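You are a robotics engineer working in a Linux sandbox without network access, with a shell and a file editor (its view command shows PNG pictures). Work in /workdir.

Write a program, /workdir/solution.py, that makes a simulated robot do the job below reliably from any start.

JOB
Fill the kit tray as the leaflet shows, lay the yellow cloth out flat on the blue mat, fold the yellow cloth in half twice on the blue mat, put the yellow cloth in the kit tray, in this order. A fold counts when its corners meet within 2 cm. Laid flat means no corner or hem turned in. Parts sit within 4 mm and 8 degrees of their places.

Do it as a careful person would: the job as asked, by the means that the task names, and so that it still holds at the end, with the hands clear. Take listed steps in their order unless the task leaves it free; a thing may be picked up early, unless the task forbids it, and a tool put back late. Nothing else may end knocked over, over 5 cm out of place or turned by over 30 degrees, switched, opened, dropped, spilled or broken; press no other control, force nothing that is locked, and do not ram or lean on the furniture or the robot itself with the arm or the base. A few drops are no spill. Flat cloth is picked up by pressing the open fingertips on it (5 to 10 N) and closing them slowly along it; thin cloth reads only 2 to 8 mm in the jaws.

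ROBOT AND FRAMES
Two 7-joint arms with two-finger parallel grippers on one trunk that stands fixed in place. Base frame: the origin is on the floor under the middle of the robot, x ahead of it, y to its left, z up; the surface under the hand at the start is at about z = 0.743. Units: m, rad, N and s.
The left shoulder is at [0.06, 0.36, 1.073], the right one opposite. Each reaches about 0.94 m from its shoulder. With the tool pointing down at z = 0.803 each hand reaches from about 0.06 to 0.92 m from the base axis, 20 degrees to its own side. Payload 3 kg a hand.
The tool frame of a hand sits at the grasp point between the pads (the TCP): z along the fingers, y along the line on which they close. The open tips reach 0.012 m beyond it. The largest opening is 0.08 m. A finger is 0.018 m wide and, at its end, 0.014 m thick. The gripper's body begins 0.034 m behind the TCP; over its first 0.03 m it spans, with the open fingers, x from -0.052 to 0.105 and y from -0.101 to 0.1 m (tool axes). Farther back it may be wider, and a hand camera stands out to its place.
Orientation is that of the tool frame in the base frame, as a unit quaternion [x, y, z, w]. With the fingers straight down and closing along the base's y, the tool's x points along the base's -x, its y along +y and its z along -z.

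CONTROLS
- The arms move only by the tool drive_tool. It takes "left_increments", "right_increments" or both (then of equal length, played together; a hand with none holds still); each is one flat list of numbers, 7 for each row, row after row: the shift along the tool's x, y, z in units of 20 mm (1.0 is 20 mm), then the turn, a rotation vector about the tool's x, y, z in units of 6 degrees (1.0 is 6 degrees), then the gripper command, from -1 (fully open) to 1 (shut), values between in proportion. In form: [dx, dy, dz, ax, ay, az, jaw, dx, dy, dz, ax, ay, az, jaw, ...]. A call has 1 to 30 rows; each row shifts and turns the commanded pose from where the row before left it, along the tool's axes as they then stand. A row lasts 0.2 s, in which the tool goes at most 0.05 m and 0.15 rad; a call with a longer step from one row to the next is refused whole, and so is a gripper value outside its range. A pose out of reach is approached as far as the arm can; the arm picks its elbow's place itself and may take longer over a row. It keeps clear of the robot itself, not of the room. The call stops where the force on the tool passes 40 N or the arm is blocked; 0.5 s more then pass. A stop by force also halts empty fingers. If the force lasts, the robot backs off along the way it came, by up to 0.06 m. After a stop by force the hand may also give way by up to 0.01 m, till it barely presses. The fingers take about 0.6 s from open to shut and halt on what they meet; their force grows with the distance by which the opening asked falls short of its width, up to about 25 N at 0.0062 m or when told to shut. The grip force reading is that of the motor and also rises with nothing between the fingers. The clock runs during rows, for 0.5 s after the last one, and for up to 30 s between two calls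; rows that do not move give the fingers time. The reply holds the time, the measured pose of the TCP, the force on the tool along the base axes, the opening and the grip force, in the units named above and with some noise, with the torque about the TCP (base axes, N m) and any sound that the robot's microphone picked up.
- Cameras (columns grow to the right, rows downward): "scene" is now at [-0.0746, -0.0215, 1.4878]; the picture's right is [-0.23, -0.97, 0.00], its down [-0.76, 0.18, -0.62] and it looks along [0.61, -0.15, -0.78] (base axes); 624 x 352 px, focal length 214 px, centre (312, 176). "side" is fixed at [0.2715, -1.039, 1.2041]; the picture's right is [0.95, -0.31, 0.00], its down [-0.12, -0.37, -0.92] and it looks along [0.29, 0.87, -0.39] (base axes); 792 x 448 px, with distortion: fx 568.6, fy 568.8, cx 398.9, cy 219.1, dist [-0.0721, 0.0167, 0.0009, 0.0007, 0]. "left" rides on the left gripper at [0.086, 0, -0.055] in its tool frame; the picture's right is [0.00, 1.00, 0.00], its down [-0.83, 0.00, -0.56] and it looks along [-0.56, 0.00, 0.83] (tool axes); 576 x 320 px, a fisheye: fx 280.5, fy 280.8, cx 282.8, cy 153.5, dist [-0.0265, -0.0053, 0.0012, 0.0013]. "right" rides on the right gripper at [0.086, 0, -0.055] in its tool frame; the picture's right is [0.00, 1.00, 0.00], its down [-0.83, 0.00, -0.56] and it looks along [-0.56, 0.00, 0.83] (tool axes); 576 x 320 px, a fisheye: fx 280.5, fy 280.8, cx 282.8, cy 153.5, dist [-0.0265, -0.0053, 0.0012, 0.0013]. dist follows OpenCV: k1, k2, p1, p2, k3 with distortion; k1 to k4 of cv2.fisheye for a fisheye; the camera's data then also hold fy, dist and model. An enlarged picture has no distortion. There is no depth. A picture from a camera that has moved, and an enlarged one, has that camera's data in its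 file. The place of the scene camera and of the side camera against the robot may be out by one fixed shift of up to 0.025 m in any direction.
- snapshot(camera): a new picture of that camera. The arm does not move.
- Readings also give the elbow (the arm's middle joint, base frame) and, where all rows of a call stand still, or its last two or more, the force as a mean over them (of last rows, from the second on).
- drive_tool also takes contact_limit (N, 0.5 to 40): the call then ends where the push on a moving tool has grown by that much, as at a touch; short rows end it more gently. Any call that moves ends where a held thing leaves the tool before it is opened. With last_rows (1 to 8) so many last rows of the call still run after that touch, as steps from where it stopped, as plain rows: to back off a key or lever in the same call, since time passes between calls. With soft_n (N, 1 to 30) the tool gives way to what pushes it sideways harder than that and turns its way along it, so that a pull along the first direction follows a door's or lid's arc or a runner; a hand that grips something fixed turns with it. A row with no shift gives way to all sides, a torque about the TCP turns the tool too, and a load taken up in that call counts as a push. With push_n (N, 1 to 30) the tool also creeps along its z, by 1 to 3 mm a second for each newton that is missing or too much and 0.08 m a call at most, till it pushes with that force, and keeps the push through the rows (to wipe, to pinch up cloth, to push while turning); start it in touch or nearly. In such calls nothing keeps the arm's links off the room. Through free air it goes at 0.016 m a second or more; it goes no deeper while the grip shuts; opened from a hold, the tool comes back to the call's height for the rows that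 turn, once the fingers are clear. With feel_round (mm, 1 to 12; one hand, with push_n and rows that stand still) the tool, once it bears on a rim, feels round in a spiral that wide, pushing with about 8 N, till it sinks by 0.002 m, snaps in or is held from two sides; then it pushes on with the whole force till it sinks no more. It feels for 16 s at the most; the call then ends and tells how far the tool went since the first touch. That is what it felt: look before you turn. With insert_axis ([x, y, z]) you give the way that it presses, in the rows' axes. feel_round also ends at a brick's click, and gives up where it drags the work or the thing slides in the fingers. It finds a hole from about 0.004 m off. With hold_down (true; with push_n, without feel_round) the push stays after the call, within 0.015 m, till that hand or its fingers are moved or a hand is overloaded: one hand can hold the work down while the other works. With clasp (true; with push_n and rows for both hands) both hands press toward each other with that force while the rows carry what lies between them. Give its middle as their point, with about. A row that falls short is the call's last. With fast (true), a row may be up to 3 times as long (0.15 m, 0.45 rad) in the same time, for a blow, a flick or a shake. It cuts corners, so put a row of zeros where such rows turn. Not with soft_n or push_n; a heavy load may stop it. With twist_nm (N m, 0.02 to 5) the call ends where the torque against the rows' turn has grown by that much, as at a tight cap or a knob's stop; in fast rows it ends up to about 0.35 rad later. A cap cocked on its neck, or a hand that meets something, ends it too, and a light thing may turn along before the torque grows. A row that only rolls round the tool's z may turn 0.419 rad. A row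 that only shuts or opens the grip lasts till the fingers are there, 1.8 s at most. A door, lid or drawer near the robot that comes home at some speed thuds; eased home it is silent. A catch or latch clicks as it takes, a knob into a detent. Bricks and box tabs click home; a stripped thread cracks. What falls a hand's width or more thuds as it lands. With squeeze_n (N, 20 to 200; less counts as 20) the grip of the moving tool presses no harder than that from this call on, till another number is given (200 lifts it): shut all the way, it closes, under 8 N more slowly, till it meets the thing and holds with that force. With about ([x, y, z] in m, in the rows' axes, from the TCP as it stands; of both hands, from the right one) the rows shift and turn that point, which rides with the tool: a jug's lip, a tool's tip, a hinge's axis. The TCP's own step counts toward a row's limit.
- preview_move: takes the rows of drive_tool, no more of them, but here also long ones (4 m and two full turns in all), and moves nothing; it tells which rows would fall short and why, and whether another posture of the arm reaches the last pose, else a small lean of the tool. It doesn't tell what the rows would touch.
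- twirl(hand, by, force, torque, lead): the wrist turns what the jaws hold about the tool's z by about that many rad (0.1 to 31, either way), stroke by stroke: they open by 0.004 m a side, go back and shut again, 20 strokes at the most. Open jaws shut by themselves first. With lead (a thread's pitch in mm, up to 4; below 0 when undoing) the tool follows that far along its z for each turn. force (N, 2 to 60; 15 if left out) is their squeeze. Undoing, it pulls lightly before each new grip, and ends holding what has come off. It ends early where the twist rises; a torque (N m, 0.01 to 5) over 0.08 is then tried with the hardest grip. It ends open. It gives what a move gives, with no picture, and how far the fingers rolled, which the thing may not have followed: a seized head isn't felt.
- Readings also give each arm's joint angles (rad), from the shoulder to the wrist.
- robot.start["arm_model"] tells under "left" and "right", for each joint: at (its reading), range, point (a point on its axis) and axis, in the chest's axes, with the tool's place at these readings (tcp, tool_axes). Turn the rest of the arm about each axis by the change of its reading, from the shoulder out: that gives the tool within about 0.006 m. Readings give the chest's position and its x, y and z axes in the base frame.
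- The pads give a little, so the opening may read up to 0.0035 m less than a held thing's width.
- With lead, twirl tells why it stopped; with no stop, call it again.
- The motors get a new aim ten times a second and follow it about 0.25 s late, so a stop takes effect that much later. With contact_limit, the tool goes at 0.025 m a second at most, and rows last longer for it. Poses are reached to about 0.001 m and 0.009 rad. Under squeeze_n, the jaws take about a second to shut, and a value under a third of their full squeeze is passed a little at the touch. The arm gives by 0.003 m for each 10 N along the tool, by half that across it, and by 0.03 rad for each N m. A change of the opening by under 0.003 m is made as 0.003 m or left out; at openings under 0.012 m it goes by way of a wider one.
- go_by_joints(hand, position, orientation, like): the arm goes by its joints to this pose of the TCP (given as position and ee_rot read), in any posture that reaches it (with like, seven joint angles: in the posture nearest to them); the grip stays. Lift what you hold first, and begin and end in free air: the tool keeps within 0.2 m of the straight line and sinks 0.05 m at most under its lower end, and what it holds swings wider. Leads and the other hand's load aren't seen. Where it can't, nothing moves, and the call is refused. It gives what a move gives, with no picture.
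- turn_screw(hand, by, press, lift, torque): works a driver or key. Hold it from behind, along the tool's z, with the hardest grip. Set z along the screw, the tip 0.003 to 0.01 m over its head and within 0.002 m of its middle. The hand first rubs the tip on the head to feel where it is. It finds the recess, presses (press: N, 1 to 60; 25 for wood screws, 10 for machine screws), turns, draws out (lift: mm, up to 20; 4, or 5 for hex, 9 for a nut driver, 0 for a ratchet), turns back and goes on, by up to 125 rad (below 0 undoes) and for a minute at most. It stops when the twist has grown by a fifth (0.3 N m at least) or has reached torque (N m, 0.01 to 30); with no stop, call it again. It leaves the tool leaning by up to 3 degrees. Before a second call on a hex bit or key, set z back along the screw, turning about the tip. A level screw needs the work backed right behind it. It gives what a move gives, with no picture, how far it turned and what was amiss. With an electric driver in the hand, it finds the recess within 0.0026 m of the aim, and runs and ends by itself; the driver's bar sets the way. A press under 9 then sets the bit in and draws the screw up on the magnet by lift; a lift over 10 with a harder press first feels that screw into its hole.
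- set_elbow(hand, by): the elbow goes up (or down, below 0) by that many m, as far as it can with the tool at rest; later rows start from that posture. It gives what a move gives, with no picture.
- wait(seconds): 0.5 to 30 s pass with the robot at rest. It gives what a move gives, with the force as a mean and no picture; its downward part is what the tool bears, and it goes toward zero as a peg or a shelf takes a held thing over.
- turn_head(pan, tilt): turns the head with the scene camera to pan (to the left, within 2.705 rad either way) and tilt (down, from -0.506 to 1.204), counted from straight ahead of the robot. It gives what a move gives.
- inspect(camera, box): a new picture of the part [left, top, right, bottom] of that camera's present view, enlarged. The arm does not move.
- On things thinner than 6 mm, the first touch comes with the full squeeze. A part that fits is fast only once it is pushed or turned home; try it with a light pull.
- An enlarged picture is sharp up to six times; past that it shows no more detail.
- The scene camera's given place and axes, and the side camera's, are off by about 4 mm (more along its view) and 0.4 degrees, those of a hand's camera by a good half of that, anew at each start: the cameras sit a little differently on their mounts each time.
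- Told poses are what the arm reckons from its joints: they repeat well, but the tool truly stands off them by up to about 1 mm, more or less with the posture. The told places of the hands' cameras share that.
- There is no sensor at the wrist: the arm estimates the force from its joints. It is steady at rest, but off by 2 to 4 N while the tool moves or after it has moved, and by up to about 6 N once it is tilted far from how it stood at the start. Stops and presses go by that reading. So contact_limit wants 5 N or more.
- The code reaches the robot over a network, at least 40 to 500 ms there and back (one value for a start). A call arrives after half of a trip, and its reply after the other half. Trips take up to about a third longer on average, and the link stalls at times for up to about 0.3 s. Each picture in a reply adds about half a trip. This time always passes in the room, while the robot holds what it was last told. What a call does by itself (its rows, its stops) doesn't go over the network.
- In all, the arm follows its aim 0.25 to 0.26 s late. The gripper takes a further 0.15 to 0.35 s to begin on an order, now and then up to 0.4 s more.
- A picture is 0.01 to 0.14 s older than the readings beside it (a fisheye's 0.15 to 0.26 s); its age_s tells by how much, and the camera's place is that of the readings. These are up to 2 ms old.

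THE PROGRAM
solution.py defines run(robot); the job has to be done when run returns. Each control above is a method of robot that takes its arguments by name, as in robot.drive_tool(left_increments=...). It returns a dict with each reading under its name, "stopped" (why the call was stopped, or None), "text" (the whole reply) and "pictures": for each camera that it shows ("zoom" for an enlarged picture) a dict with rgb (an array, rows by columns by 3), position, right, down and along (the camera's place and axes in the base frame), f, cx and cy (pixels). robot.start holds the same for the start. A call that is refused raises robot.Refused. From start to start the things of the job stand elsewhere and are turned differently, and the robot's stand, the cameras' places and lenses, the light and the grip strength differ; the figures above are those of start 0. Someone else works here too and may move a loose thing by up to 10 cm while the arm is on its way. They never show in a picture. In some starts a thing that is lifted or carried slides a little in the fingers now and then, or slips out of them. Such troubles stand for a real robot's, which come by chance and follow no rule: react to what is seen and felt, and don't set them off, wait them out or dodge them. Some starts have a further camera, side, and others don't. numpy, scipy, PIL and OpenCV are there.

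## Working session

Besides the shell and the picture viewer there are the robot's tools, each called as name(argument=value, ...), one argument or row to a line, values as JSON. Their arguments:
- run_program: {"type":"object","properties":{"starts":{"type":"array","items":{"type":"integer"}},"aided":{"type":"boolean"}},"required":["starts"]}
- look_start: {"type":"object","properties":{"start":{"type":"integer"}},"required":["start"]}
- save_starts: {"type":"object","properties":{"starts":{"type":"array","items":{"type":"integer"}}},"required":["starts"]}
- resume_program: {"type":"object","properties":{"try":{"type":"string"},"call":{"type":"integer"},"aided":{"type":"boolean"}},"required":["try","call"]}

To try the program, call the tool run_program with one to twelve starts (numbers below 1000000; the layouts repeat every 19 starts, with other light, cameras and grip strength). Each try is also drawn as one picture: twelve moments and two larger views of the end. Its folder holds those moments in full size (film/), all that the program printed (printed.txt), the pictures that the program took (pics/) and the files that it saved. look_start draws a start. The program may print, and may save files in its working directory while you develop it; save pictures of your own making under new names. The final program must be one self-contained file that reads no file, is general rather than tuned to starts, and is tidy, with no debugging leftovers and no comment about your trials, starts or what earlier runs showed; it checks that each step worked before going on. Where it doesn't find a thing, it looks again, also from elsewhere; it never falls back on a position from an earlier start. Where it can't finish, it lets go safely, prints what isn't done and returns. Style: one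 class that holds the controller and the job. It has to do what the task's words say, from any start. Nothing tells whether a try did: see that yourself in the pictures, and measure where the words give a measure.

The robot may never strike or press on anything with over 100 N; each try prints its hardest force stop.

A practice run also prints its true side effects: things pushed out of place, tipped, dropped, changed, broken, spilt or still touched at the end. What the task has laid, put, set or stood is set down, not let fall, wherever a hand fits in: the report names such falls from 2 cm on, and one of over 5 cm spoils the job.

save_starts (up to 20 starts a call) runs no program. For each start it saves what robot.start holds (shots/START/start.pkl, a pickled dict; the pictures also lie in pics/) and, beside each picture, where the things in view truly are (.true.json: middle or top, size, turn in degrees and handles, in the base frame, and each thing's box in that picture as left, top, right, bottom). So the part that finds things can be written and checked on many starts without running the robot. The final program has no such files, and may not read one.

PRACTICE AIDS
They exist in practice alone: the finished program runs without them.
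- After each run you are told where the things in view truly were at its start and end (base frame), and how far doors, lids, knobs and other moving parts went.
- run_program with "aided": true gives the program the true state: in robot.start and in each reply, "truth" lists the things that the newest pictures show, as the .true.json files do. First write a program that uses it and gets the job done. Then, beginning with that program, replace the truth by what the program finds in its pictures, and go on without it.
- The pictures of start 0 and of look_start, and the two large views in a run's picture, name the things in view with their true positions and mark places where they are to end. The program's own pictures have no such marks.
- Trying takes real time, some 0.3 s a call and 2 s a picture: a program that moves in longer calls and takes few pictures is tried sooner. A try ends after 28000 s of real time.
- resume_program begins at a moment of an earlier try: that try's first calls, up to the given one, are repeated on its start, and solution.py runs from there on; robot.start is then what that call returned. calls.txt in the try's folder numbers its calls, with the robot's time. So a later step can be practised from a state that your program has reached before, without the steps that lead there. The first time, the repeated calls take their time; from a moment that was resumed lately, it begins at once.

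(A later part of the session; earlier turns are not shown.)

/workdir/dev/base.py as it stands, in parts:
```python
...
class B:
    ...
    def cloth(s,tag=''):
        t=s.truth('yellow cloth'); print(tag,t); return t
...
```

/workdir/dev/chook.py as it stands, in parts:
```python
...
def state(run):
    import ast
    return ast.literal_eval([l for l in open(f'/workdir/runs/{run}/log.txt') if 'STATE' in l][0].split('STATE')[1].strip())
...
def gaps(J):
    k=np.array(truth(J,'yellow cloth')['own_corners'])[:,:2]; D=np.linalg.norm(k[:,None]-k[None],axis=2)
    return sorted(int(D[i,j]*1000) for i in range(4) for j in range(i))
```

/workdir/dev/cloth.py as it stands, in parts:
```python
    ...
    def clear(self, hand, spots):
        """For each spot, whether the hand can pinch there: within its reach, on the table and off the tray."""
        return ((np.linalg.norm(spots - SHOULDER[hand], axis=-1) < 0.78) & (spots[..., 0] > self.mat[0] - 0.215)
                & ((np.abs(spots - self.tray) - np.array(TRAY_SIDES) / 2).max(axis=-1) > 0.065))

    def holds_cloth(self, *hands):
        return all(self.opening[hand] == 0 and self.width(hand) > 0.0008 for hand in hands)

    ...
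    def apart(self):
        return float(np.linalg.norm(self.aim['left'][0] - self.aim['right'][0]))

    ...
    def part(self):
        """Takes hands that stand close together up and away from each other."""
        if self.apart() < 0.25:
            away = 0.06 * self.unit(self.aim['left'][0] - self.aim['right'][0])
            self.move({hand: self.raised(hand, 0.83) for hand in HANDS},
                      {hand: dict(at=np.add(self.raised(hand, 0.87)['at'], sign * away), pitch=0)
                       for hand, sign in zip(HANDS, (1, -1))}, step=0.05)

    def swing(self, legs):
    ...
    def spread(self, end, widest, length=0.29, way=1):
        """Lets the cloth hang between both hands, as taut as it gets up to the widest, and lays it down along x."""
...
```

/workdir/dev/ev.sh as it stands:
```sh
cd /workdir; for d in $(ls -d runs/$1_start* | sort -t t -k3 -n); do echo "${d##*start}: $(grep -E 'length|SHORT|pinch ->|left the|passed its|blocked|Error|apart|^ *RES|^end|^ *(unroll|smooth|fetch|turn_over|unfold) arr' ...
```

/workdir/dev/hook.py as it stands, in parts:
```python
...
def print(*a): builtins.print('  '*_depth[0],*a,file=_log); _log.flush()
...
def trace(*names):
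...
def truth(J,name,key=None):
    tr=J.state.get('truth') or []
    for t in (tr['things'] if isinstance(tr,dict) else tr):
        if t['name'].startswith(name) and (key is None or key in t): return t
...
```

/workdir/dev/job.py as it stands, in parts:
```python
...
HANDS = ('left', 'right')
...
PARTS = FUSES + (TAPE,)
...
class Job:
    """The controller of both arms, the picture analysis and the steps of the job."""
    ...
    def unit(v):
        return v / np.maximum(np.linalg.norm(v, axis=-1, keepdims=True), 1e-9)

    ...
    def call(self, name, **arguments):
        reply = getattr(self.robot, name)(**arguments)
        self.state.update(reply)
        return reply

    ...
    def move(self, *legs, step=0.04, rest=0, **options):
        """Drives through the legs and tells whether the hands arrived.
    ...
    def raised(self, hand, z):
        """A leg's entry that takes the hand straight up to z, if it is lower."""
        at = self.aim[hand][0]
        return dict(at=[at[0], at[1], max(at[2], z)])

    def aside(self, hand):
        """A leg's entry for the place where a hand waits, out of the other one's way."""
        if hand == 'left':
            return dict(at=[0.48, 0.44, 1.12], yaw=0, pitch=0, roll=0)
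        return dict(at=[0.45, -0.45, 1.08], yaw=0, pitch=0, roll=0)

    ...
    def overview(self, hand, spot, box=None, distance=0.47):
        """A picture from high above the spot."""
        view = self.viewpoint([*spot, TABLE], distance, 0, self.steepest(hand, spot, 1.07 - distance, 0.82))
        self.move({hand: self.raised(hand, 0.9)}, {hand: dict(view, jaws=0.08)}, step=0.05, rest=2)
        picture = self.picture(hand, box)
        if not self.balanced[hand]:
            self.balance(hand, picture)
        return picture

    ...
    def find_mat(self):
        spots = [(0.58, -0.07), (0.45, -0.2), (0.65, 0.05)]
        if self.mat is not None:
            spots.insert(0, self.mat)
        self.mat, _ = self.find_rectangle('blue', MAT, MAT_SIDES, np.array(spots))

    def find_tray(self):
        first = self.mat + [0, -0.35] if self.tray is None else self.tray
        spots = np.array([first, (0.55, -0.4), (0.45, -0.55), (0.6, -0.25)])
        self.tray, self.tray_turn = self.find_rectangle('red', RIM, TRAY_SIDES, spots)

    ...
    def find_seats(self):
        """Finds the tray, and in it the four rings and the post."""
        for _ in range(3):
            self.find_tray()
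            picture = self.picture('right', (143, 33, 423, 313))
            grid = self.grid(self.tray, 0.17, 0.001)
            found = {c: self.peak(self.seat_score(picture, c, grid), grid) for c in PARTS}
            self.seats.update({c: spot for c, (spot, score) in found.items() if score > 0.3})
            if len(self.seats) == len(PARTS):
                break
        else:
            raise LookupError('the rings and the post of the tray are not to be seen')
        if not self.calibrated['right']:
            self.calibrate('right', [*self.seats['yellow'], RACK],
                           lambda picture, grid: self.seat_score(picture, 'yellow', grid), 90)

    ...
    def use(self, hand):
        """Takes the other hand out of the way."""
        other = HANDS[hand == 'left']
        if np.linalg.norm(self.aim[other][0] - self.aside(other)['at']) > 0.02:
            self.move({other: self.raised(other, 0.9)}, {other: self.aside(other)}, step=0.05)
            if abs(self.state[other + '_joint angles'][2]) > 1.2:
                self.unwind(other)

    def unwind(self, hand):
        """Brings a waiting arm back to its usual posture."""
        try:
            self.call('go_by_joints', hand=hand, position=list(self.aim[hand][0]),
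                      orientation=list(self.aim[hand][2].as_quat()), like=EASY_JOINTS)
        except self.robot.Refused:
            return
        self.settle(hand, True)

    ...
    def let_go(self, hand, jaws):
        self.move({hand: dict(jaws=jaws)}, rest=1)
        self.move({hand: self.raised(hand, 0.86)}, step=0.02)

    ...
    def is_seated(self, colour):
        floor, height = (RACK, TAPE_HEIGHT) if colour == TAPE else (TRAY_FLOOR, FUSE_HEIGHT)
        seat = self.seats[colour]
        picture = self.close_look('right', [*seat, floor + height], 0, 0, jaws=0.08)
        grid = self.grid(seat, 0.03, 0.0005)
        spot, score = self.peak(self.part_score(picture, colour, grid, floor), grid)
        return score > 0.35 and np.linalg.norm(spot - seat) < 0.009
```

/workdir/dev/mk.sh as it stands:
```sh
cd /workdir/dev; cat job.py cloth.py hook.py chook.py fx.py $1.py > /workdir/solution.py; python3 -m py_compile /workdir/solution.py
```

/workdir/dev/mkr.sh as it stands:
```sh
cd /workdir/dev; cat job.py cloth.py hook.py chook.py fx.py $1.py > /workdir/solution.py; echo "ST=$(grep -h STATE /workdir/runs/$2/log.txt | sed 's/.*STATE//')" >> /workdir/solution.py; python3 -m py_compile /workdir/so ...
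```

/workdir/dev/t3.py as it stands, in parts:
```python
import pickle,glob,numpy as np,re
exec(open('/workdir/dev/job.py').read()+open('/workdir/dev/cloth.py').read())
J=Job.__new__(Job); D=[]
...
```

```bash
cd /workdir; cat > dev/top.py <<'EOF'

    # ------------------------------------------------------------------ the whole job

    def check_kit(self):
        """Makes sure that the parts still sit in their places."""
        self.use('right')
        self.find_tray()
        self.seated = [colour for colour in PARTS if self.is_seated(colour)]
        if len(self.seated) < len(PARTS):
            raise LookupError('not all parts sit in their places any more')

    def retire(self):
        """Sets down what the hands still hold and takes them clear."""
        for hand in HANDS:
            at = self.aim[hand][0]
            if self.holds_cloth(hand):
                self.move({hand: dict(at=[at[0], at[1], min(at[2], 0.775)])}, step=0.005, contact_limit=6)
                self.let_go(hand, 0.08)
        self.part()
        for hand in HANDS:
            self.use(hand)

    def work(self):
        steps = {'fill the tray': self.fill_tray, 'lay out, fold and stow the cloth': self.pack_cloth,
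                 'check the tray': self.check_kit}
        try:
            self.use('right')
            self.find_mat()
            for name in list(steps):
                steps[name]()
                del steps[name]
        except (LookupError, self.robot.Refused) as trouble:
            print(f'Not done: {"; ".join(steps)} ({trouble}).')
        try:
            self.retire()
        except self.robot.Refused as trouble:
            print(f'Not done: take the hands clear ({trouble}).')


def run(robot):
    Job(robot).work()
EOF
python3 - <<'EOF'
import re
p='/workdir/dev/job.py'; s=open(p).read()
s=s.replace('''        if np.linalg.norm(self.aim[other][0] - self.aside(other)['at']) > 0.02:
            self.move({other: self.raised(other, 0.9)}, {other: self.aside(other)}, step=0.05)
            if abs(self.state[other + '_joint angles'][2]) > 1.2:
                self.unwind(other)

    def unwind(self, hand):
        """Brings a waiting arm back to its usual posture."""
        try:
''','''        if np.linalg.norm(self.aim[other][0] - self.aside(other)['at']) > 0.02:
            self.park(other)

    def is_twisted(self, hand):
        return abs(self.state[hand + '_joint angles'][2]) > 1.2

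    def park(self, hand):
        """Takes the hand to where it waits, and the arm back to its usual posture."""
        self.move({hand: self.raised(hand, 0.9)}, {hand: self.aside(hand)}, step=0.05)
        if not self.is_twisted(hand):
            return
        try:
''')
s=s.replace('''        """A picture from high above the spot."""
''','''        """A picture from high above the spot."""
        if self.is_twisted(hand):
            self.park(hand)
''')
open(p,'w').write(s)
p='/workdir/dev/cloth.py'; s=open(p).read()
s=s.replace('''        if self.apart() < 0.25:
            away = 0.06 * self.unit(self.aim['left'][0] - self.aim['right'][0])
            self.move({hand: self.raised(hand, 0.83) for hand in HANDS},
                      {hand: dict(at=np.add(self.raised(hand, 0.87)['at'], sign * away), pitch=0)
                       for hand, sign in zip(HANDS, (1, -1))}, step=0.05)
''','''        for _ in range(3):
            if self.apart() > 0.25:
                return
            away = 0.07 * self.unit(self.aim['left'][0] - self.aim['right'][0])
            if self.move({hand: self.raised(hand, 0.83) for hand in HANDS},
                         {hand: dict(at=np.add(self.raised(hand, 0.87)['at'], sign * away), pitch=0)
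                          for hand, sign in zip(HANDS, (1, -1))}, step=0.05):
                return
            for hand, side in zip(HANDS, (1, -1)):
                self.call('set_elbow', hand=hand, by=0.3)
                self.move({hand: dict(at=self.aim[hand][0] + [0, 0.04 * side, 0.01])})
''')
open(p,'w').write(s)
EOF
cat > dev/d2.py <<'EOF'
trace('unfold','turn_over','smooth','unroll','fold','park','stow','fetch','lay_flat','advance','check_kit')
def dev(J):
    _fc=J.find_cloth
    def fc():
        if J.state['time']>J.t0+800 and not J.flat: raise LookupError('time')
        return _fc()
    J.find_cloth=fc; J.flat=False
    _lf=J.lay_flat
    def lf():
        J.flat=False; _lf(); t=truth(J,'yellow cloth'); print('RES flat',t['lies_open'],spread(t),'t',int(J.state['time']),'c',J.ncall); J.flat=True
    J.lay_flat=lf
    _fo=J.fold
    def fo(n):
        r=_fo(n); print(f'RES f{n}',r,gaps(J)[:2] if n==1 else gaps(J)[-1],'c',J.ncall); return r
    J.fold=fo
    _pc=J.pack_cloth
    def pc():
        J.t0=J.state['time']; print('RES kit t',int(J.t0),'c',J.ncall)
        print('STATE',dict(mat=J.mat.tolist(),shift=J.camera_shift['right'].tolist(),gain=J.gain['right'].tolist(),tray=J.tray.tolist(),turn=J.tray_turn,seats={k:v.tolist() for k,v in J.seats.items()}))
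        _pc(); print('RES DONE',gaps(J)[-1])
    J.pack_cloth=pc
    J.work()
EOF
sed -i 's/cat job.py cloth.py hook.py/cat job.py cloth.py top.py hook.py/' dev/mk.sh dev/mkr.sh
sed -i "s/grep -E 'length|/grep -E 'Not done|length|/" dev/ev.sh
sh dev/mk.sh d2; cat dev/layouts.txt | head -30
```

```text
== 0 ['scene', 'right', 'left', 'side'] [0.5193, 0.2252, 1.0177] [0.5098, -0.2049, 0.9864] [-0.236, 0.897] [-0.0001, 0.0001, 1.0731] 213.8
    green service fuse centre=[0.41, 0.199, 0.765] size=[0.022, 0.022, 0.05] yaw=63.0 tilt=0
    red service fuse centre=[0.522, 0.177, 0.765] size=[0.022, 0.022, 0.05] yaw=118.0 tilt=0
    blue service fuse centre=[0.424, 0.317, 0.765] size=[0.022, 0.022, 0.05] yaw=-141.0 tilt=0
    yellow service fuse centre=[0.505, 0.12, 0.765] size=[0.022, 0.022, 0.05] yaw=-28.0 tilt=0
    purple tape roll centre=[0.525, 0.256, 0.749] size=[0.056, 0.056, 0.019] yaw=45.0 tilt=0
    yellow cloth centre=[0.716, 0.13, 0.76] top_z=0.801 own_corners=[[0.717, 0.244, 0.742], [0.683, 0.173, 0.741], [0.669, -0.004, 0.744], [0.754, 0.129, 0.755]] lies_open=0.22
    blue mat top=[0.61, -0.12, 0.743] size=[0.4, 0.42] yaw=-90.0
    kit tray top=[0.54, -0.465, 0.744] size=[0.216, 0.216] yaw=-90.0
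    kit tray centre=[0.58, -0.465, 0.76] size=[0.228, 0.308, 0.04] yaw=-90.0 tilt=0
== 1 ['scene', 'right', 'left', 'side'] [0.516, 0.2573, 1.0295] [0.5794, -0.1493, 1.0286] [-0.033, 0.813] [0.0001, -0.0, 1.073] 286.1
    green service fuse centre=[0.555, 0.367, 0.765] size=[0.022, 0.022, 0.05] yaw=113.0 tilt=0
    red service fuse centre=[0.491, 0.33, 0.765] size=[0.022, 0.022, 0.05] yaw=99.0 tilt=0
    blue service fuse centre=[0.611, 0.164, 0.765] size=[0.022, 0.022, 0.05] yaw=-81.0 tilt=0
    yellow service fuse centre=[0.492, 0.249, 0.765] size=[0.022, 0.022, 0.05] yaw=-9.0 tilt=0
    purple tape roll centre=[0.579, 0.275, 0.749] size=[0.056, 0.056, 0.019] yaw=74.0 tilt=0
    yellow cloth centre=[0.803, 0.257, 0.758] top_z=0.794 own_corners=[[0.84, 0.346, 0.741], [0.787, 0.277, 0.741], [0.7, 0.188, 0.741], [0.892, 0.2, 0.742]] lies_open=0.26
    blue mat top=[0.66, -0.07, 0.743] size=[0.4, 0.42] yaw=-90.0
    kit tray top=[0.59, -0.415, 0.744] size=[0.216, 0.216] yaw=-90.0
    kit tray centre=[0.63, -0.415, 0.76] size=[0.228, 0.308, 0.04] yaw=-90.0 tilt=0
== 2 ['scene', 'right', 'left', 'side'] [0.5399, 0.3839, 1.0831] [0.4061, -0.0595, 1.0624] [-0.133, 0.96] [0.0, 0.0001, 1.0729] 284.7
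    green service fuse centre=[0.355, 0.205, 0.765] size=[0.022, 0.022, 0.05] yaw=42.0 tilt=0
    red service fuse centre=[0.437, 0.375, 0.765] size=[0.022, 0.022, 0.05] yaw=46.0 tilt=0
    blue service fuse centre=[0.3, 0.24, 0.765] size=[0.022, 0.022, 0.05] yaw=-159.0 tilt=0
    yellow service fuse centre=[0.319, 0.287, 0.765] size=[0.022, 0.022, 0.05] yaw=104.0 tilt=0
    purple tape roll centre=[0.479, 0.29, 0.749] size=[0.056, 0.056, 0.019] yaw=-55.0 tilt=0
    yellow cloth centre=[0.579, 0.257, 0.757] top_z=0.8 own_corners=[[0.622, 0.357, 0.741], [0.572, 0.292, 0.74], [0.484, 0.179, 0.744], [0.62, 0.238, 0.743]] lies_open=0.2
    blue mat top=[0.51, -0.02, 0.743] size=[0.4, 0.42] yaw=-90.0
    kit tray top=[0.44, -0.365, 0.744] size=[0.216, 0.216] yaw=-90.0
== 3 ['scene', 'right', 'left', 'side'] [0.4941, 0.4597, 1.0421] [0.4816, -0.0549, 1.0139] [-0.024, 0.866] [-0.0, -0.0, 1.0728] 249.1
```

run_program(
  starts=[19,20,21,22,26,28,30,32,33,34,35,36],
  aided=true,
)

```text
start 19: the program ran to its end; ended at 1142 s after 436 calls; force stops 0; side effects: none; picture: runs/048_start19/film.png
truly, at the start (base frame, m): green service fuse middle [0.41, 0.199, 0.765], turned 63.0 degrees; red service fuse middle [0.522, 0.177, 0.765], turned 118.0 degrees; blue service fuse middle [0.424, 0.317, 0.765], turned -141.0 degrees; yellow service fuse middle [0.505, 0.12, 0.765], turned -28.0 degrees; purple tape roll middle [0.525, 0.256, 0.749], turned 45.0 degrees; yellow cloth middle [0.716, 0.13, 0.76], its own corners [[0.717, 0.244, 0.742], [0.683, 0.173, 0.741], [0.669, -0.004, 0.744], [0.754, 0.129, 0.755]], 22% lying open; blue mat top [0.61, -0.12, 0.743], turned -90.0 degrees; kit tray top [0.54, -0.465, 0.744], turned -90.0 degrees
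truly, at the end (base frame, m): green service fuse middle [0.691, -0.373, 0.769], turned 66.0 degrees; red service fuse middle [0.692, -0.406, 0.769], turned 138.0 degrees; blue service fuse middle [0.691, -0.441, 0.769], turned -106.0 degrees; yellow service fuse middle [0.691, -0.476, 0.769], turned -5.0 degrees; purple tape roll middle [0.691, -0.533, 0.771], turned 78.0 degrees; yellow cloth middle [0.621, -0.096, 0.749], its own corners [[0.47, 0.027, 0.756], [0.519, -0.169, 0.744], [0.753, -0.236, 0.744], [0.72, -0.005, 0.744]], 70% lying open; blue mat top [0.61, -0.12, 0.743], turned -90.0 degrees; kit tray top [0.542, -0.462, 0.744], turned -90.0 degrees; kit tray middle [0.582, -0.462, 0.76], turned -90.0 degrees

start 20: the program ran to its end; ended at 1244 s after 514 calls; force stops 1, the hardest at 40 N; side effects: none; picture: runs/048_start20/film.png
truly, at the start (base frame, m): green service fuse middle [0.555, 0.367, 0.765], turned 113.0 degrees; red service fuse middle [0.491, 0.33, 0.765], turned 99.0 degrees; blue service fuse middle [0.611, 0.164, 0.765], turned -81.0 degrees; yellow service fuse middle [0.492, 0.249, 0.765], turned -9.0 degrees; purple tape roll middle [0.579, 0.275, 0.749], turned 74.0 degrees; yellow cloth middle [0.803, 0.257, 0.758], its own corners [[0.84, 0.346, 0.741], [0.787, 0.277, 0.741], [0.7, 0.188, 0.741], [0.892, 0.2, 0.742]], 26% lying open; blue mat top [0.66, -0.07, 0.743], turned -90.0 degrees; kit tray top [0.59, -0.415, 0.744], turned -90.0 degrees; kit tray middle [0.63, -0.415, 0.76], turned -90.0 degrees
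truly, at the end (base frame, m): green service fuse middle [0.741, -0.328, 0.769], turned 146.0 degrees; red service fuse middle [0.741, -0.363, 0.769], turned 134.0 degrees; blue service fuse middle [0.741, -0.396, 0.769], turned -47.0 degrees; yellow service fuse middle [0.74, -0.43, 0.769], turned 23.0 degrees; purple tape roll middle [0.739, -0.488, 0.771], turned 107.0 degrees; yellow cloth middle [0.661, -0.029, 0.75], its own corners [[0.76, -0.186, 0.757], [0.491, -0.124, 0.76], [0.613, 0.13, 0.744], [0.764, 0.054, 0.758]], 75% lying open; blue mat top [0.66, -0.07, 0.743], turned -90.0 degrees; kit tray top [0.59, -0.415, 0.744], turned -90.0 degrees; kit tray middle [0.63, -0.415, 0.76], turned -90.0 degrees

start 21: the program ran to its end; ended at 1183 s after 487 calls; force stops 4, the hardest at 40 N; side effects: none; picture: runs/048_start21/film.png
truly, at the start (base frame, m): green service fuse middle [0.355, 0.205, 0.765], turned 42.0 degrees; red service fuse middle [0.437, 0.375, 0.765], turned 46.0 degrees; blue service fuse middle [0.3, 0.24, 0.765], turned -159.0 degrees; yellow service fuse middle [0.319, 0.287, 0.765], turned 104.0 degrees; purple tape roll middle [0.479, 0.29, 0.749], turned -55.0 degrees; yellow cloth middle [0.579, 0.257, 0.757], its own corners [[0.622, 0.357, 0.741], [0.572, 0.292, 0.74], [0.484, 0.179, 0.744], [0.62, 0.238, 0.743]], 20% lying open; blue mat top [0.51, -0.02, 0.743], turned -90.0 degrees; kit tray top [0.44, -0.365, 0.744], turned -90.0 degrees; kit tray middle [0.48, -0.365, 0.76], turned -90.0 degrees; service kit leaflet middle [0.891, -0.278, 0.873], turned -106.0 degrees
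truly, at the end (base frame, m): green service fuse middle [0.59, -0.277, 0.769], turned 49.0 degrees; red service fuse middle [0.59, -0.312, 0.769], turned 66.0 degrees; blue service fuse middle [0.59, -0.344, 0.769], turned -177.0 degrees; yellow service fuse middle [0.59, -0.38, 0.769], turned 156.0 degrees; purple tape roll middle [0.59, -0.437, 0.771], turned -35.0 degrees; yellow cloth middle [0.452, 0.042, 0.752], its own corners [[0.391, 0.172, 0.744], [0.469, -0.003, 0.744], [0.442, -0.127, 0.744], [0.554, 0.067, 0.747]], 38% lying open; blue mat top [0.51, -0.02, 0.743], turned -90.0 degrees; kit tray top [0.44, -0.365, 0.744], turned -90.0 degrees; kit tray middle [0.48, -0.365, 0.76], turned -90.0 degrees

start 22: the program ran to its end; ended at 1138 s after 467 calls; force stops 0; side effects: none; picture: runs/048_start22/film.png
truly, at the start (base frame, m): green service fuse middle [0.537, 0.388, 0.765], turned -107.0 degrees; red service fuse middle [0.542, 0.439, 0.765], turned 121.0 degrees; blue service fuse middle [0.452, 0.457, 0.765], turned 46.0 degrees; yellow service fuse middle [0.428, 0.223, 0.765], turned 49.0 degrees; purple tape roll middle [0.519, 0.29, 0.749], turned 51.0 degrees; yellow cloth middle [0.706, 0.252, 0.758], its own corners [[0.742, 0.346, 0.741], [0.7, 0.27, 0.741], [0.62, 0.17, 0.744], [0.647, 0.289, 0.741]], 24% lying open; blue mat top [0.61, -0.02, 0.743], turned -90.0 degrees; kit tray top [0.54, -0.365, 0.744], turned -90.0 degrees; kit tray middle [0.58, -0.365, 0.76], turned -90.0 degrees; service kit leaflet middle [0.959, -0.228, 0.873], turned -88.0 degrees
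truly, at the end (base frame, m): green service fuse middle [0.691, -0.279, 0.769], turned -79.0 degrees; red service fuse middle [0.691, -0.313, 0.769], turned 148.0 degrees; blue service fuse middle [0.691, -0.346, 0.769], turned 73.0 degrees; yellow service fuse middle [0.691, -0.38, 0.769], turned 61.0 degrees; purple tape roll middle [0.69, -0.438, 0.771], turned 77.0 degrees; yellow cloth middle [0.534, -0.014, 0.751], its own corners [[0.518, -0.202, 0.747], [0.635, 0.025, 0.744], [0.473, 0.139, 0.774], [0.569, -0.047, 0.744]], 49% lying open; blue mat top [0.61, -0.02, 0.743], turned -90.0 degrees; kit tray top [0.54, -0.366, 0.744], turned -90.0 degrees; kit tray middle [0.58, -0.366, 0.76], turned -90.0 degrees

start 26: the program ran to its end; ended at 986 s after 414 calls; force stops 1, the hardest at 40 N; side effects: none; picture: runs/048_start26/film.png
truly, at the start (base frame, m): green service fuse middle [0.37, 0.237, 0.765], turned 173.0 degrees; red service fuse middle [0.402, 0.105, 0.765], turned 164.0 degrees; blue service fuse middle [0.452, 0.141, 0.765], turned -154.0 degrees; yellow service fuse middle [0.472, 0.047, 0.765], turned -91.0 degrees; purple tape roll middle [0.557, 0.17, 0.749], turned -172.0 degrees; yellow cloth middle [0.681, 0.111, 0.759], its own corners [[0.714, 0.197, 0.741], [0.679, 0.109, 0.74], [0.588, 0.018, 0.744], [0.622, 0.169, 0.742]], 25% lying open; blue mat top [0.56, -0.17, 0.743], turned -90.0 degrees; kit tray top [0.49, -0.515, 0.744], turned -90.0 degrees; kit tray middle [0.53, -0.515, 0.76], turned -90.0 degrees
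truly, at the end (base frame, m): green service fuse middle [0.636, -0.429, 0.769], turned -139.0 degrees; red service fuse middle [0.636, -0.461, 0.769], turned 179.0 degrees; blue service fuse middle [0.637, -0.497, 0.769], turned -135.0 degrees; yellow service fuse middle [0.637, -0.531, 0.769], turned -67.0 degrees; purple tape roll middle [0.636, -0.587, 0.771], turned -99.0 degrees; yellow cloth middle [0.491, -0.513, 0.75], its own corners [[0.443, -0.459, 0.757], [0.44, -0.454, 0.747], [0.433, -0.428, 0.761], [0.43, -0.44, 0.752]], 26% lying open; blue mat top [0.56, -0.17, 0.743], turned -90.0 degrees; kit tray top [0.486, -0.516, 0.744], turned -90.0 degrees; kit tray middle [0.526, -0.516, 0.76], turned -90.0 degrees

start 28: the program ran to its end; ended at 1141 s after 454 calls; force stops 0; side effects: none; picture: runs/048_start28/film.png
truly, at the start (base frame, m): green service fuse middle [0.479, 0.261, 0.765], turned -166.0 degrees; red service fuse middle [0.541, 0.485, 0.765], turned -65.0 degrees; blue service fuse middle [0.476, 0.374, 0.765], turned -56.0 degrees; yellow service fuse middle [0.426, 0.331, 0.765], turned 90.0 degrees; purple tape roll middle [0.379, 0.45, 0.749], turned 112.0 degrees; yellow cloth middle [0.679, 0.313, 0.76], its own corners [[0.693, 0.427, 0.741], [0.664, 0.343, 0.741], [0.627, 0.194, 0.744], [0.613, 0.242, 0.741]], 22% lying open; blue mat top [0.56, 0.03, 0.743], turned -90.0 degrees; kit tray top [0.49, -0.315, 0.744], turned -90.0 degrees; kit tray middle [0.53, -0.315, 0.76], turned -90.0 degrees
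truly, at the end (base frame, m): green service fuse middle [0.639, -0.226, 0.769], turned -146.0 degrees; red service fuse middle [0.638, -0.261, 0.769], turned -44.0 degrees; blue service fuse middle [0.639, -0.295, 0.769], turned -36.0 degrees; yellow service fuse middle [0.639, -0.33, 0.769], turned 110.0 degrees; purple tape roll middle [0.639, -0.386, 0.771], turned 134.0 degrees; yellow cloth middle [0.531, 0.093, 0.757], its own corners [[0.535, -0.025, 0.744], [0.527, 0.132, 0.76], [0.476, 0.047, 0.779], [0.57, 0.0, 0.751]], 25% lying open; blue mat top [0.56, 0.03, 0.743], turned -90.0 degrees; kit tray top [0.489, -0.315, 0.744], turned -90.0 degrees; kit tray middle [0.529, -0.315, 0.76], turned -90.0 degrees

start 30: the program ran to its end; ended at 1136 s after 441 calls; force stops 2, the hardest at 40 N; side effects: none; picture: runs/048_start30/film.png
truly, at the start (base frame, m): green service fuse middle [0.496, 0.135, 0.765], turned 11.0 degrees; red service fuse middle [0.49, 0.221, 0.765], turned 76.0 degrees; blue service fuse middle [0.354, 0.121, 0.765], turned 103.0 degrees; yellow service fuse middle [0.403, 0.11, 0.765], turned -31.0 degrees; purple tape roll middle [0.518, 0.352, 0.749], turned 127.0 degrees; yellow cloth middle [0.636, 0.165, 0.758], its own corners [[0.682, 0.262, 0.741], [0.64, 0.187, 0.741], [0.57, 0.045, 0.744], [0.554, 0.148, 0.741]], 22% lying open; blue mat top [0.56, -0.12, 0.743], turned -90.0 degrees; kit tray top [0.49, -0.465, 0.744], turned -90.0 degrees; kit tray middle [0.53, -0.465, 0.76], turned -90.0 degrees; service kit leaflet middle [0.881, -0.418, 0.873], turned -93.0 degrees
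truly, at the end (base frame, m): green service fuse middle [0.638, -0.377, 0.769], turned 52.0 degrees; red service fuse middle [0.637, -0.41, 0.769], turned 93.0 degrees; blue service fuse middle [0.638, -0.444, 0.769], turned 174.0 degrees; yellow service fuse middle [0.638, -0.479, 0.769], turned 55.0 degrees; purple tape roll middle [0.637, -0.536, 0.771], turned 158.0 degrees; yellow cloth middle [0.523, 0.327, 0.751], its own corners [[0.584, 0.244, 0.752], [0.517, 0.41, 0.774], [0.623, 0.407, 0.741], [0.511, 0.219, 0.754]], 31% lying open; blue mat top [0.56, -0.12, 0.743], turned -90.0 degrees; kit tray top [0.487, -0.464, 0.744], turned -90.0 degrees; kit tray middle [0.527, -0.464, 0.76], turned -90.0 degrees

start 32: the program ran to its end; ended at 521 s after 255 calls; force stops 0; side effects: none; picture: runs/048_start32/film.png
truly, at the start (base frame, m): green service fuse middle [0.515, 0.286, 0.765], turned -145.0 degrees; red service fuse middle [0.492, 0.34, 0.765], turned 35.0 degrees; blue service fuse middle [0.385, 0.276, 0.765], turned 121.0 degrees; yellow service fuse middle [0.453, 0.168, 0.765], turned 53.0 degrees; purple tape roll middle [0.441, 0.429, 0.749], turned -129.0 degrees; yellow cloth middle [0.649, 0.293, 0.757], its own corners [[0.666, 0.39, 0.741], [0.646, 0.3, 0.741], [0.603, 0.157, 0.741], [0.578, 0.321, 0.742]], 26% lying open; blue mat top [0.56, -0.07, 0.743], turned -90.0 degrees; kit tray top [0.49, -0.415, 0.744], turned -90.0 degrees; service kit leaflet middle [0.933, -0.275, 0.873], turned -84.0 degrees; kit tray middle [0.53, -0.415, 0.76], turned -90.0 degrees
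truly, at the end (base frame, m): green service fuse middle [0.639, -0.328, 0.769], turned -118.0 degrees; red service fuse middle [0.639, -0.361, 0.769], turned 64.0 degrees; blue service fuse middle [0.64, -0.396, 0.769], turned 129.0 degrees; yellow service fuse middle [0.639, -0.429, 0.769], turned 70.0 degrees; purple tape roll middle [0.639, -0.486, 0.771], turned -102.0 degrees; yellow cloth middle [0.486, -0.426, 0.75], its own corners [[0.413, -0.342, 0.745], [0.425, -0.353, 0.755], [0.425, -0.367, 0.754], [0.407, -0.383, 0.759]], 27% lying open; blue mat top [0.56, -0.07, 0.743], turned -90.0 degrees; kit tray top [0.49, -0.415, 0.744], turned -90.0 degrees; kit tray middle [0.53, -0.415, 0.76], turned -90.0 degrees

start 33: the program ran to its end; ended at 1064 s after 417 calls; force stops 6, the hardest at 40 N; side effects: none; picture: runs/048_start33/film.png
truly, at the start (base frame, m): green service fuse middle [0.336, 0.154, 0.765], turned 149.0 degrees; red service fuse middle [0.287, 0.209, 0.765], turned -110.0 degrees; blue service fuse middle [0.436, 0.285, 0.765], turned -32.0 degrees; yellow service fuse middle [0.267, 0.127, 0.765], turned 150.0 degrees; purple tape roll middle [0.411, 0.202, 0.749], turned -94.0 degrees; yellow cloth middle [0.586, 0.233, 0.759], its own corners [[0.638, 0.33, 0.741], [0.594, 0.263, 0.74], [0.512, 0.119, 0.741], [0.492, 0.223, 0.741]], 24% lying open; blue mat top [0.46, -0.12, 0.743], turned -90.0 degrees; kit tray top [0.39, -0.465, 0.744], turned -90.0 degrees; service kit leaflet middle [0.838, -0.327, 0.873], turned -79.0 degrees; kit tray middle [0.43, -0.465, 0.76], turned -90.0 degrees
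truly, at the end (base frame, m): green service fuse middle [0.539, -0.378, 0.769], turned 157.0 degrees; red service fuse middle [0.54, -0.412, 0.769], turned -107.0 degrees; blue service fuse middle [0.54, -0.445, 0.769], turned -7.0 degrees; yellow service fuse middle [0.54, -0.48, 0.769], turned 172.0 degrees; purple tape roll middle [0.539, -0.537, 0.771], turned -82.0 degrees; yellow cloth middle [0.52, -0.115, 0.748], its own corners [[0.377, -0.262, 0.748], [0.651, -0.222, 0.752], [0.622, 0.021, 0.745], [0.418, 0.003, 0.744]], 79% lying open; blue mat top [0.46, -0.12, 0.743], turned -90.0 degrees; kit tray top [0.39, -0.465, 0.744], turned -90.0 degrees; kit tray middle [0.43, -0.465, 0.76], turned -90.0 degrees

start 34: the program ran to its end; ended at 685 s after 368 calls; force stops 0; side effects: none; picture: runs/048_start34/film.png
truly, at the start (base frame, m): green service fuse middle [0.674, 0.309, 0.765], turned 35.0 degrees; red service fuse middle [0.527, 0.264, 0.765], turned 65.0 degrees; blue service fuse middle [0.563, 0.342, 0.765], turned -23.0 degrees; yellow service fuse middle [0.568, 0.479, 0.765], turned -172.0 degrees; purple tape roll middle [0.603, 0.266, 0.749], turned -117.0 degrees; yellow cloth middle [0.792, 0.292, 0.759], its own corners [[0.838, 0.385, 0.741], [0.802, 0.308, 0.74], [0.694, 0.208, 0.741], [0.843, 0.267, 0.741]], 22% lying open; blue mat top [0.66, -0.02, 0.743], turned -90.0 degrees; kit tray top [0.59, -0.365, 0.744], turned -90.0 degrees; kit tray middle [0.63, -0.365, 0.76], turned -90.0 degrees
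truly, at the end (base frame, m): green service fuse middle [0.739, -0.276, 0.769], turned 66.0 degrees; red service fuse middle [0.74, -0.31, 0.769], turned -15.0 degrees; blue service fuse middle [0.74, -0.344, 0.769], turned -4.0 degrees; yellow service fuse middle [0.739, -0.379, 0.769], turned 157.0 degrees; purple tape roll middle [0.74, -0.436, 0.771], turned -59.0 degrees; yellow cloth middle [0.593, -0.372, 0.75], its own corners [[0.537, -0.307, 0.751], [0.532, -0.297, 0.748], [0.518, -0.29, 0.747], [0.514, -0.324, 0.753]], 27% lying open; blue mat top [0.66, -0.02, 0.743], turned -90.0 degrees; kit tray top [0.59, -0.364, 0.744], turned -90.0 degrees; kit tray middle [0.63, -0.364, 0.76], turned -90.0 degrees

start 35: the program ran to its end; ended at 1138 s after 461 calls; force stops 0; side effects: none; picture: runs/048_start35/film.png
truly, at the start (base frame, m): green service fuse middle [0.521, 0.247, 0.765], turned 8.0 degrees; red service fuse middle [0.546, 0.29, 0.765], turned 177.0 degrees; blue service fuse middle [0.462, 0.262, 0.765], turned 171.0 degrees; yellow service fuse middle [0.413, 0.237, 0.765], turned -166.0 degrees; purple tape roll middle [0.472, 0.363, 0.749], turned 141.0 degrees; yellow cloth middle [0.732, 0.346, 0.756], its own corners [[0.754, 0.438, 0.741], [0.71, 0.357, 0.741], [0.652, 0.242, 0.741], [0.678, 0.28, 0.777]], 20% lying open; blue mat top [0.61, -0.02, 0.743], turned -90.0 degrees; kit tray top [0.54, -0.365, 0.744], turned -90.0 degrees; kit tray middle [0.58, -0.365, 0.76], turned -90.0 degrees
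truly, at the end (base frame, m): green service fuse middle [0.691, -0.278, 0.769], turned 34.0 degrees; red service fuse middle [0.69, -0.312, 0.769], turned -156.0 degrees; blue service fuse middle [0.691, -0.345, 0.769], turned -162.0 degrees; yellow service fuse middle [0.69, -0.38, 0.769], turned -135.0 degrees; purple tape roll middle [0.69, -0.436, 0.771], turned 167.0 degrees; yellow cloth middle [0.629, -0.105, 0.754], its own corners [[0.467, -0.07, 0.754], [0.676, -0.048, 0.744], [0.75, -0.143, 0.744], [0.525, -0.062, 0.751]], 30% lying open; blue mat top [0.61, -0.02, 0.743], turned -90.0 degrees; kit tray top [0.54, -0.365, 0.744], turned -90.0 degrees; kit tray middle [0.58, -0.365, 0.76], turned -90.0 degrees

start 36: the program ran to its end; ended at 1013 s after 436 calls; force stops 0; side effects: pressed on bay wall east with the arm or base; picture: runs/048_start36/film.png
truly, at the start (base frame, m): green service fuse middle [0.419, 0.114, 0.765], turned 167.0 degrees; red service fuse middle [0.306, 0.157, 0.765], turned -94.0 degrees; blue service fuse middle [0.479, 0.327, 0.765], turned -166.0 degrees; yellow service fuse middle [0.286, 0.219, 0.765], turned 103.0 degrees; purple tape roll middle [0.361, 0.225, 0.749], turned -71.0 degrees; yellow cloth middle [0.539, 0.237, 0.759], its own corners [[0.542, 0.338, 0.741], [0.524, 0.253, 0.741], [0.486, 0.104, 0.753], [0.591, 0.218, 0.741]], 21% lying open; blue mat top [0.46, -0.12, 0.743], turned -90.0 degrees; kit tray top [0.39, -0.465, 0.744], turned -90.0 degrees; service kit leaflet middle [0.832, -0.389, 0.873], turned -98.0 degrees; kit tray middle [0.43, -0.465, 0.76], turned -90.0 degrees
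truly, at the end (base frame, m): green service fuse middle [0.539, -0.376, 0.769], turned -165.0 degrees; red service fuse middle [0.539, -0.41, 0.769], turned -89.0 degrees; blue service fuse middle [0.539, -0.444, 0.769], turned -142.0 degrees; yellow service fuse middle [0.539, -0.479, 0.769], turned 94.0 degrees; purple tape roll middle [0.54, -0.536, 0.771], turned -45.0 degrees; yellow cloth middle [0.448, -0.127, 0.745], its own corners [[0.306, -0.273, 0.744], [0.323, 0.001, 0.744], [0.586, 0.017, 0.76], [0.57, -0.265, 0.75]], 92% lying open; blue mat top [0.46, -0.12, 0.743], turned -90.0 degrees; kit tray top [0.39, -0.465, 0.744], turned -90.0 degrees; kit tray middle [0.43, -0.465, 0.76], turned -90.0 degrees
```

```bash
cd /workdir; sh dev/ev.sh 048
```

```text
19:  kit t 269 c 137 unfold p LOST L0.465 p A35-35F p A24-24F unfold p L0.250 p L0.297 p L0.285 p L0.284 p A246-277T unfold pF[0.0] p L0.267 p L0.306 p L0.292 p A254-301T pF[0.0] p A145-169T fetch p unfold p L0.274 p L0.282 p L0.279 p L0.302 p A261-284T unfold p L0.279 p L0.258 p L0.279 p L0.317 p A259-288T p A162-191T  Not done: lay out, fold and stow the cloth; check the tray (time). 
20:  kit t 304 c 176 unfold p L0.331 p A253-283T unfold p L0.318 p L0.326 p A264-308T pF[0.0] p A182-213T unfold p L0.264 p L0.340 FORCE pF[0.0] LOST p A257-267T p A188-212T turn_over p A235-25F smooth-1 unroll3 smooth1 unroll2 turn_over p LOST unfold p L0.309 p L0.312 p A277-319T p A182-204T unfold p L0.291 p L0.294 p L0.303 p A237-252T p A171-211F unfold p L0.186 p L0.195 p L0.307 p A241-279T p A204-224T  Not done: lay out, fold and stow the cloth; check the tray (time). 
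21:  kit t 222 c 126 unfold p L0.342 p A276-326F p A210-24F turn_over FORCE p A236-25F turn_over p A236-245T  flat 0.96 [284, 282, 280, 283, 396, 403] t 390 c 189  F1 before -42 17 z16 | -34 -24 z0 | 39 22 z0 | 32 -16 z12 p     bitten -1 19 z17 | -9 -17 z13 | 34 25 z0 | 28 -15 z13     down 1 20 z19 | -2 -20 z13 | 37 24 z0 | 43 -9 z10     free 48 20 z0 | 58 -9 z13 | 35 25 z0 | 63 -16 z8  f1 True [8, 13] c 204  F2 before -34 63 z0 | -28 76 z0 | 31 64 z8 | 24 60 z13 p     bitten -7 51 z6 | -14 53 z12 | 39 64 z8 | 32 60 z13     down -151 70 z0 | 7 61 z14 | 39 65 z8 | 33 62 z14     free -164 65 z0 | 14 58 z11 | 41 66 z8 | 35 61 z15  f2 False 205 c 219 unfold p L0.284 p L0.319 p A272-313T p A172-192T unfold p L0.297 p L0.269 p L0.248 p L0.222 p L0.288 FORCE p A227-247T p A150-176T unfold p L0.276 pF[0.0] p L0.222 p L0.334 p A256-306F p A195-216T turn_over FORCE p A230-245F turn_over FORCE p A231-246F unfold p L0.286 p L0.235 p L0.154 p L0.273 p A202-252F  Not done: lay out, fold and stow the cloth; check the tray (time). 
22:  kit t 295 c 161 unfold p L0.230 pF[0.0] p L0.208 pF[0.0] p L0.211 p L0.314 p A246-287T p A168-191T turn_over p A229-244F unroll0  flat 0.96 [287, 276, 282, 288, 407, 395] t 581 c 259  F1 before -37 20 z0 | -30 -12 z0 | 31 14 z14 | 31 -8 z16 p     bitten -1 19 z0 | -8 -20 z13 | 28 11 z14 | 28 -11 z16     down 0 21 z1 | 1 -23 z14 | 38 14 z3 | 40 -11 z6     free 33 15 z13 | 17 -22 z6 | 42 13 z1 | 40 -11 z10  f1 True [9, 24] c 273  F2 before -27 65 z1 | -30 56 z13 | 33 38 z6 | 23 61 z10 p     bitten -10 36 z28 | 0 26 z39 | 34 38 z7 | 24 61 z11     down -154 93 z1 | 15 8 z24 | 39 38 z7 | 29 59 z11     free -153 93 z1 | 35 32 z3 | 39 38 z6 | 29 60 z10  f2 False 201 c 286 unfold p L0.321 p L0.302 p L0.227 p L0.298 SHORT pF[0.075] SHORT pF[0.0451] SHORT pF[0.061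] unfold p L0.263 p L0.235 p L0.225 p L0.326 SHORT pF[0.0451] SHORT pF[0.061] p A266-301T p A187-225F unfold p L0.340 SHORT pF[0.0739] SHORT pF[0.0451] SHORT pF[0.061] unfold p L0.333 p A261-310F unfold pF[0.0] p LOST  Not done: lay out, fold and stow the cloth; check the tray (time). 
26:  kit t 214 c 109 unfold p L0.222 p L0.307 p L0.346 p A293-319T p A196-215T turn_over p A243-25F  flat 0.97 [285, 284, 288, 295, 409, 405] t 421 c 184  F1 before -36 22 z9 | -29 -21 z10 | 34 20 z13 | 34 -16 z15 p     bitten -2 20 z10 | -1 -8 z21 | 29 21 z13 | 28 -16 z15     down 2 20 z12 | 1 -9 z22 | 29 20 z13 | 43 -16 z14     free 16 18 z1 | 21 -19 z1 | 37 20 z10 | 46 -16 z12  f1 True [21, 25] c 198  F2 before -33 44 z1 | -34 65 z10 | 33 38 z1 | 31 64 z12 p     bitten -11 19 z24 | -2 49 z30 | 33 36 z1 | 32 62 z13     down 15 26 z29 | 0 24 z0 | 35 35 z2 | 34 61 z12     free 51 29 z8 | 3 27 z2 | 36 35 z1 | 35 61 z11  f2 False 47 c 211 unfold p L0.133 p L0.251 p L0.284 p L0.213 p L0.202 unfold p L0.213 p L0.242 p L0.316 p A260-282T p A186-201T turn_over FORCE p A229-240T turn_over p A226-236T smooth-1  flat 0.97 [281, 289, 286, 295, 411, 403] t 882 c 359  F1 before -39 15 z0 | -46 -20 z0 | 36 23 z0 | 36 -20 z7 p     bitten -1 8 z16 | -4 -21 z9 | 15 34 z0 | 31 -9 z7     down 0 9 z19 | -2 -25 z11 | 13 37 z2 | 34 -5 z7     free 27 11 z10 | 23 -23 z17 | 14 36 z2 | 34 -5 z7  f1 True [20, 27] c 373  F2 before -39 49 z2 | -14 61 z10 | 20 60 z7 | 37 48 z17 p     bitten -16 34 z0 | -8 57 z13 | 22 61 z6 | 38 48 z17     down -18 29 z28 | 5 38 z3 | 30 56 z5 | 45 49 z18     free 4 38 z31 | 7 39 z5 | 32 56 z5 | 47 51 z18  f2 True 44 c 386 p  DONE 32 
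28:  kit t 321 c 176 unfold p L0.269 p SHORT L0.324 SHORT pF[0.0738] SHORT pF[0.0476] SHORT pF[0.0636] unfold p L0.292 p L0.329 p A276-308T p A194-217T unfold p L0.279 p SHORT L0.249 p SHORT L0.227 p L0.212 p SHORT unfold p SHORT unfold p SHORT unfold p SHORT unfold p SHORT unfold p SHORT unfold p SHORT unfold p SHORT unfold p L0.253 p SHORT unfold p SHORT unfold p SHORT  Not done: lay out, fold and stow the cloth; check the tray (time). 
30:  kit t 241 c 122 unfold p L0.214 p L0.224 p L0.341 p A279-313T p A207-24F turn_over FORCE p A245-249F unroll2 smooth-1 smooth1 turn_over FORCE p A240-250F unfold p L0.130 p L0.316 p A257-293T p A168-186T turn_over p A237-242T unroll3 unroll1  flat 0.95 [287, 276, 291, 278, 407, 393] t 749 c 297  F1 before -38 13 z0 | -32 -14 z14 | 39 21 z9 | 30 -18 z19 p     bitten -3 13 z1 | -2 -14 z15 | 36 20 z9 | 25 -20 z17     down 1 13 z2 | 1 -16 z16 | 41 18 z9 | 48 -18 z16     free 27 16 z13 | 49 -9 z5 | 42 19 z5 | 53 -19 z8  f1 True [10, 15] c 311  F2 before -28 70 z5 | -27 55 z13 | 24 60 z5 | 34 63 z8 p     bitten -7 45 z22 | 4 30 z29 | 24 60 z5 | 34 63 z9     down -161 85 z0 | 4 37 z3 | 25 61 z2 | 34 64 z5     free -161 86 z0 | 15 49 z7 | 25 61 z2 | 35 64 z5  f2 False 198 c 324 unfold p L0.246 p L0.291 p L0.291 p A249-269T SHORT pF[0.0468] SHORT pF[0.0608] SHORT pF[0.0748] SHORT SHORT unfold p L0.283 p L0.236 p L0.206 p L0.240 p L0.216  Not done: lay out, fold and stow the cloth; check the tray (time). 
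32:  kit t 276 c 148 unfold p L0.233 p L0.373 p A297-340T p A212-238F  flat 0.97 [288, 292, 281, 292, 406, 409] t 414 c 199  F1 before -36 21 z7 | -32 -19 z0 | 36 25 z0 | 35 -25 z0 p     bitten -1 17 z23 | -1 -19 z3 | 29 29 z0 | 34 -22 z0     down 1 15 z24 | 0 -22 z3 | 33 31 z0 | 40 -21 z0     free 29 19 z1 | 23 -23 z12 | 34 30 z0 | 39 -22 z0  f1 True [12, 16] c 214  F2 before -38 64 z0 | -26 59 z1 | 32 66 z0 | 34 50 z12 p     bitten -26 32 z6 | -6 17 z41 | 32 66 z0 | 34 50 z12     down 1 39 z28 | 15 46 z28 | 33 72 z0 | 34 55 z13     free 13 50 z20 | 26 55 z11 | 35 71 z0 | 37 55 z11  f2 True 29 c 227 p  DONE 41 
33:  kit t 222 c 119 unfold p L0.274 p L0.335 p A274-319T SHORT pF[0.0461] SHORT pF[0.0608] SHORT pF[0.0749] SHORT SHORT unfold p L0.365 p A301-331T p A200-213T unfold p L0.351 p A281-275T unfold p L0.194 p L0.295 p L0.314 p A257-301T p A206-24F turn_over FORCE p A208-223F turn_over FORCE p A235-250F turn_over FORCE p A212-227F unroll0 unroll2 turn_over FORCE p A214-229F unroll0 unroll2 turn_over FORCE p A236-25F unroll0 unroll2 turn_over FORCE p A216-230F unfold p L0.346 p A280-328T p A196-216T  Not done: lay out, fold and stow the cloth; check the tray (time). 
34: LOST LOST LOST LOST  kit t 439 c 255 unfold p L0.325 p A257-306F p A212-235F turn_over p A239-25F smooth-1  flat 1.0 [291, 296, 291, 289, 409, 416] t 586 c 313  F1 before -30 24 z8 | -33 -18 z10 | 39 23 z0 | 37 -24 z1 p     bitten -7 24 z14 | -1 -6 z20 | 35 21 z0 | 31 -24 z1     down 6 25 z16 | 0 -9 z21 | 35 21 z0 | 38 -24 z3     free 18 23 z0 | 26 -18 z3 | 34 21 z0 | 43 -23 z2  f1 True [16, 17] c 327  F2 before -41 50 z0 | -39 66 z0 | 36 68 z2 | 30 51 z3 p     bitten -22 38 z20 | -26 46 z0 | 37 69 z1 | 33 51 z2     down -21 39 z27 | -29 45 z29 | 41 67 z1 | 37 50 z2     free 37 50 z7 | 14 74 z8 | 41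 67 z3 | 38 52 z3  f2 True 33 c 340 p  DONE 34 
35:  kit t 287 c 164 unfold p L0.271 p L0.323 p A270-298T p A152-192F unfold p L0.311 p L0.267 p L0.275 p L0.269 p L0.223 unfold p L0.259 p L0.245 p L0.233 p L0.259 p L0.331 p A253-279T unfold p L0.359 p A291-321T p A166-196T unfold p L0.330 p A254-302F p A172-190T unfold p L0.320 p L0.313 pF[0.0] p LOST A230-267T p A24-24F  Not done: lay out, fold and stow the cloth; check the tray (time). 
36:  kit t 209 c 120 unfold p L0.261 p L0.279 p L0.370 pF[0.0] p A294-297T p A214-236T unfold p L0.321 p L0.295 p L0.312 p A247-297F p A24-24F unfold p L0.348 p A273-274T p A171-194T turn_over p A221-234F unroll0 unroll2 turn_over p A222-230T BLOCK unroll3 turn_over SHORT pF[0.0522, 0.0511] unroll3 BLOCK turn_over BLOCK pF[0.0081, 0.0751] BLOCK unroll3 BLOCK turn_over SHORT pF[0.0522, 0.0514] BLOCK BLOCK unroll3 BLOCK turn_over SHORT pF[0.0518, 0.0514] BLOCK BLOCK unroll3 BLOCK turn_over SHORT pF[0.0522, 0.0514] BLOCK unroll3 BLOCK turn_over SHORT pF[0.0522, 0.0514] BLOCK unroll3 BLOCK BLOCK unfold SHORT pF[0.0451] SHORT pF[0.0611] SHORT pF[0.0751] BLOCK unroll3 BLOCK BLOCK turn_over SHORT pF[0.0518, 0.0514] BLOCK BLOCK unroll3  Not done: lay out, fold and stow the cloth; check the tray (time). BLOCK 
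```

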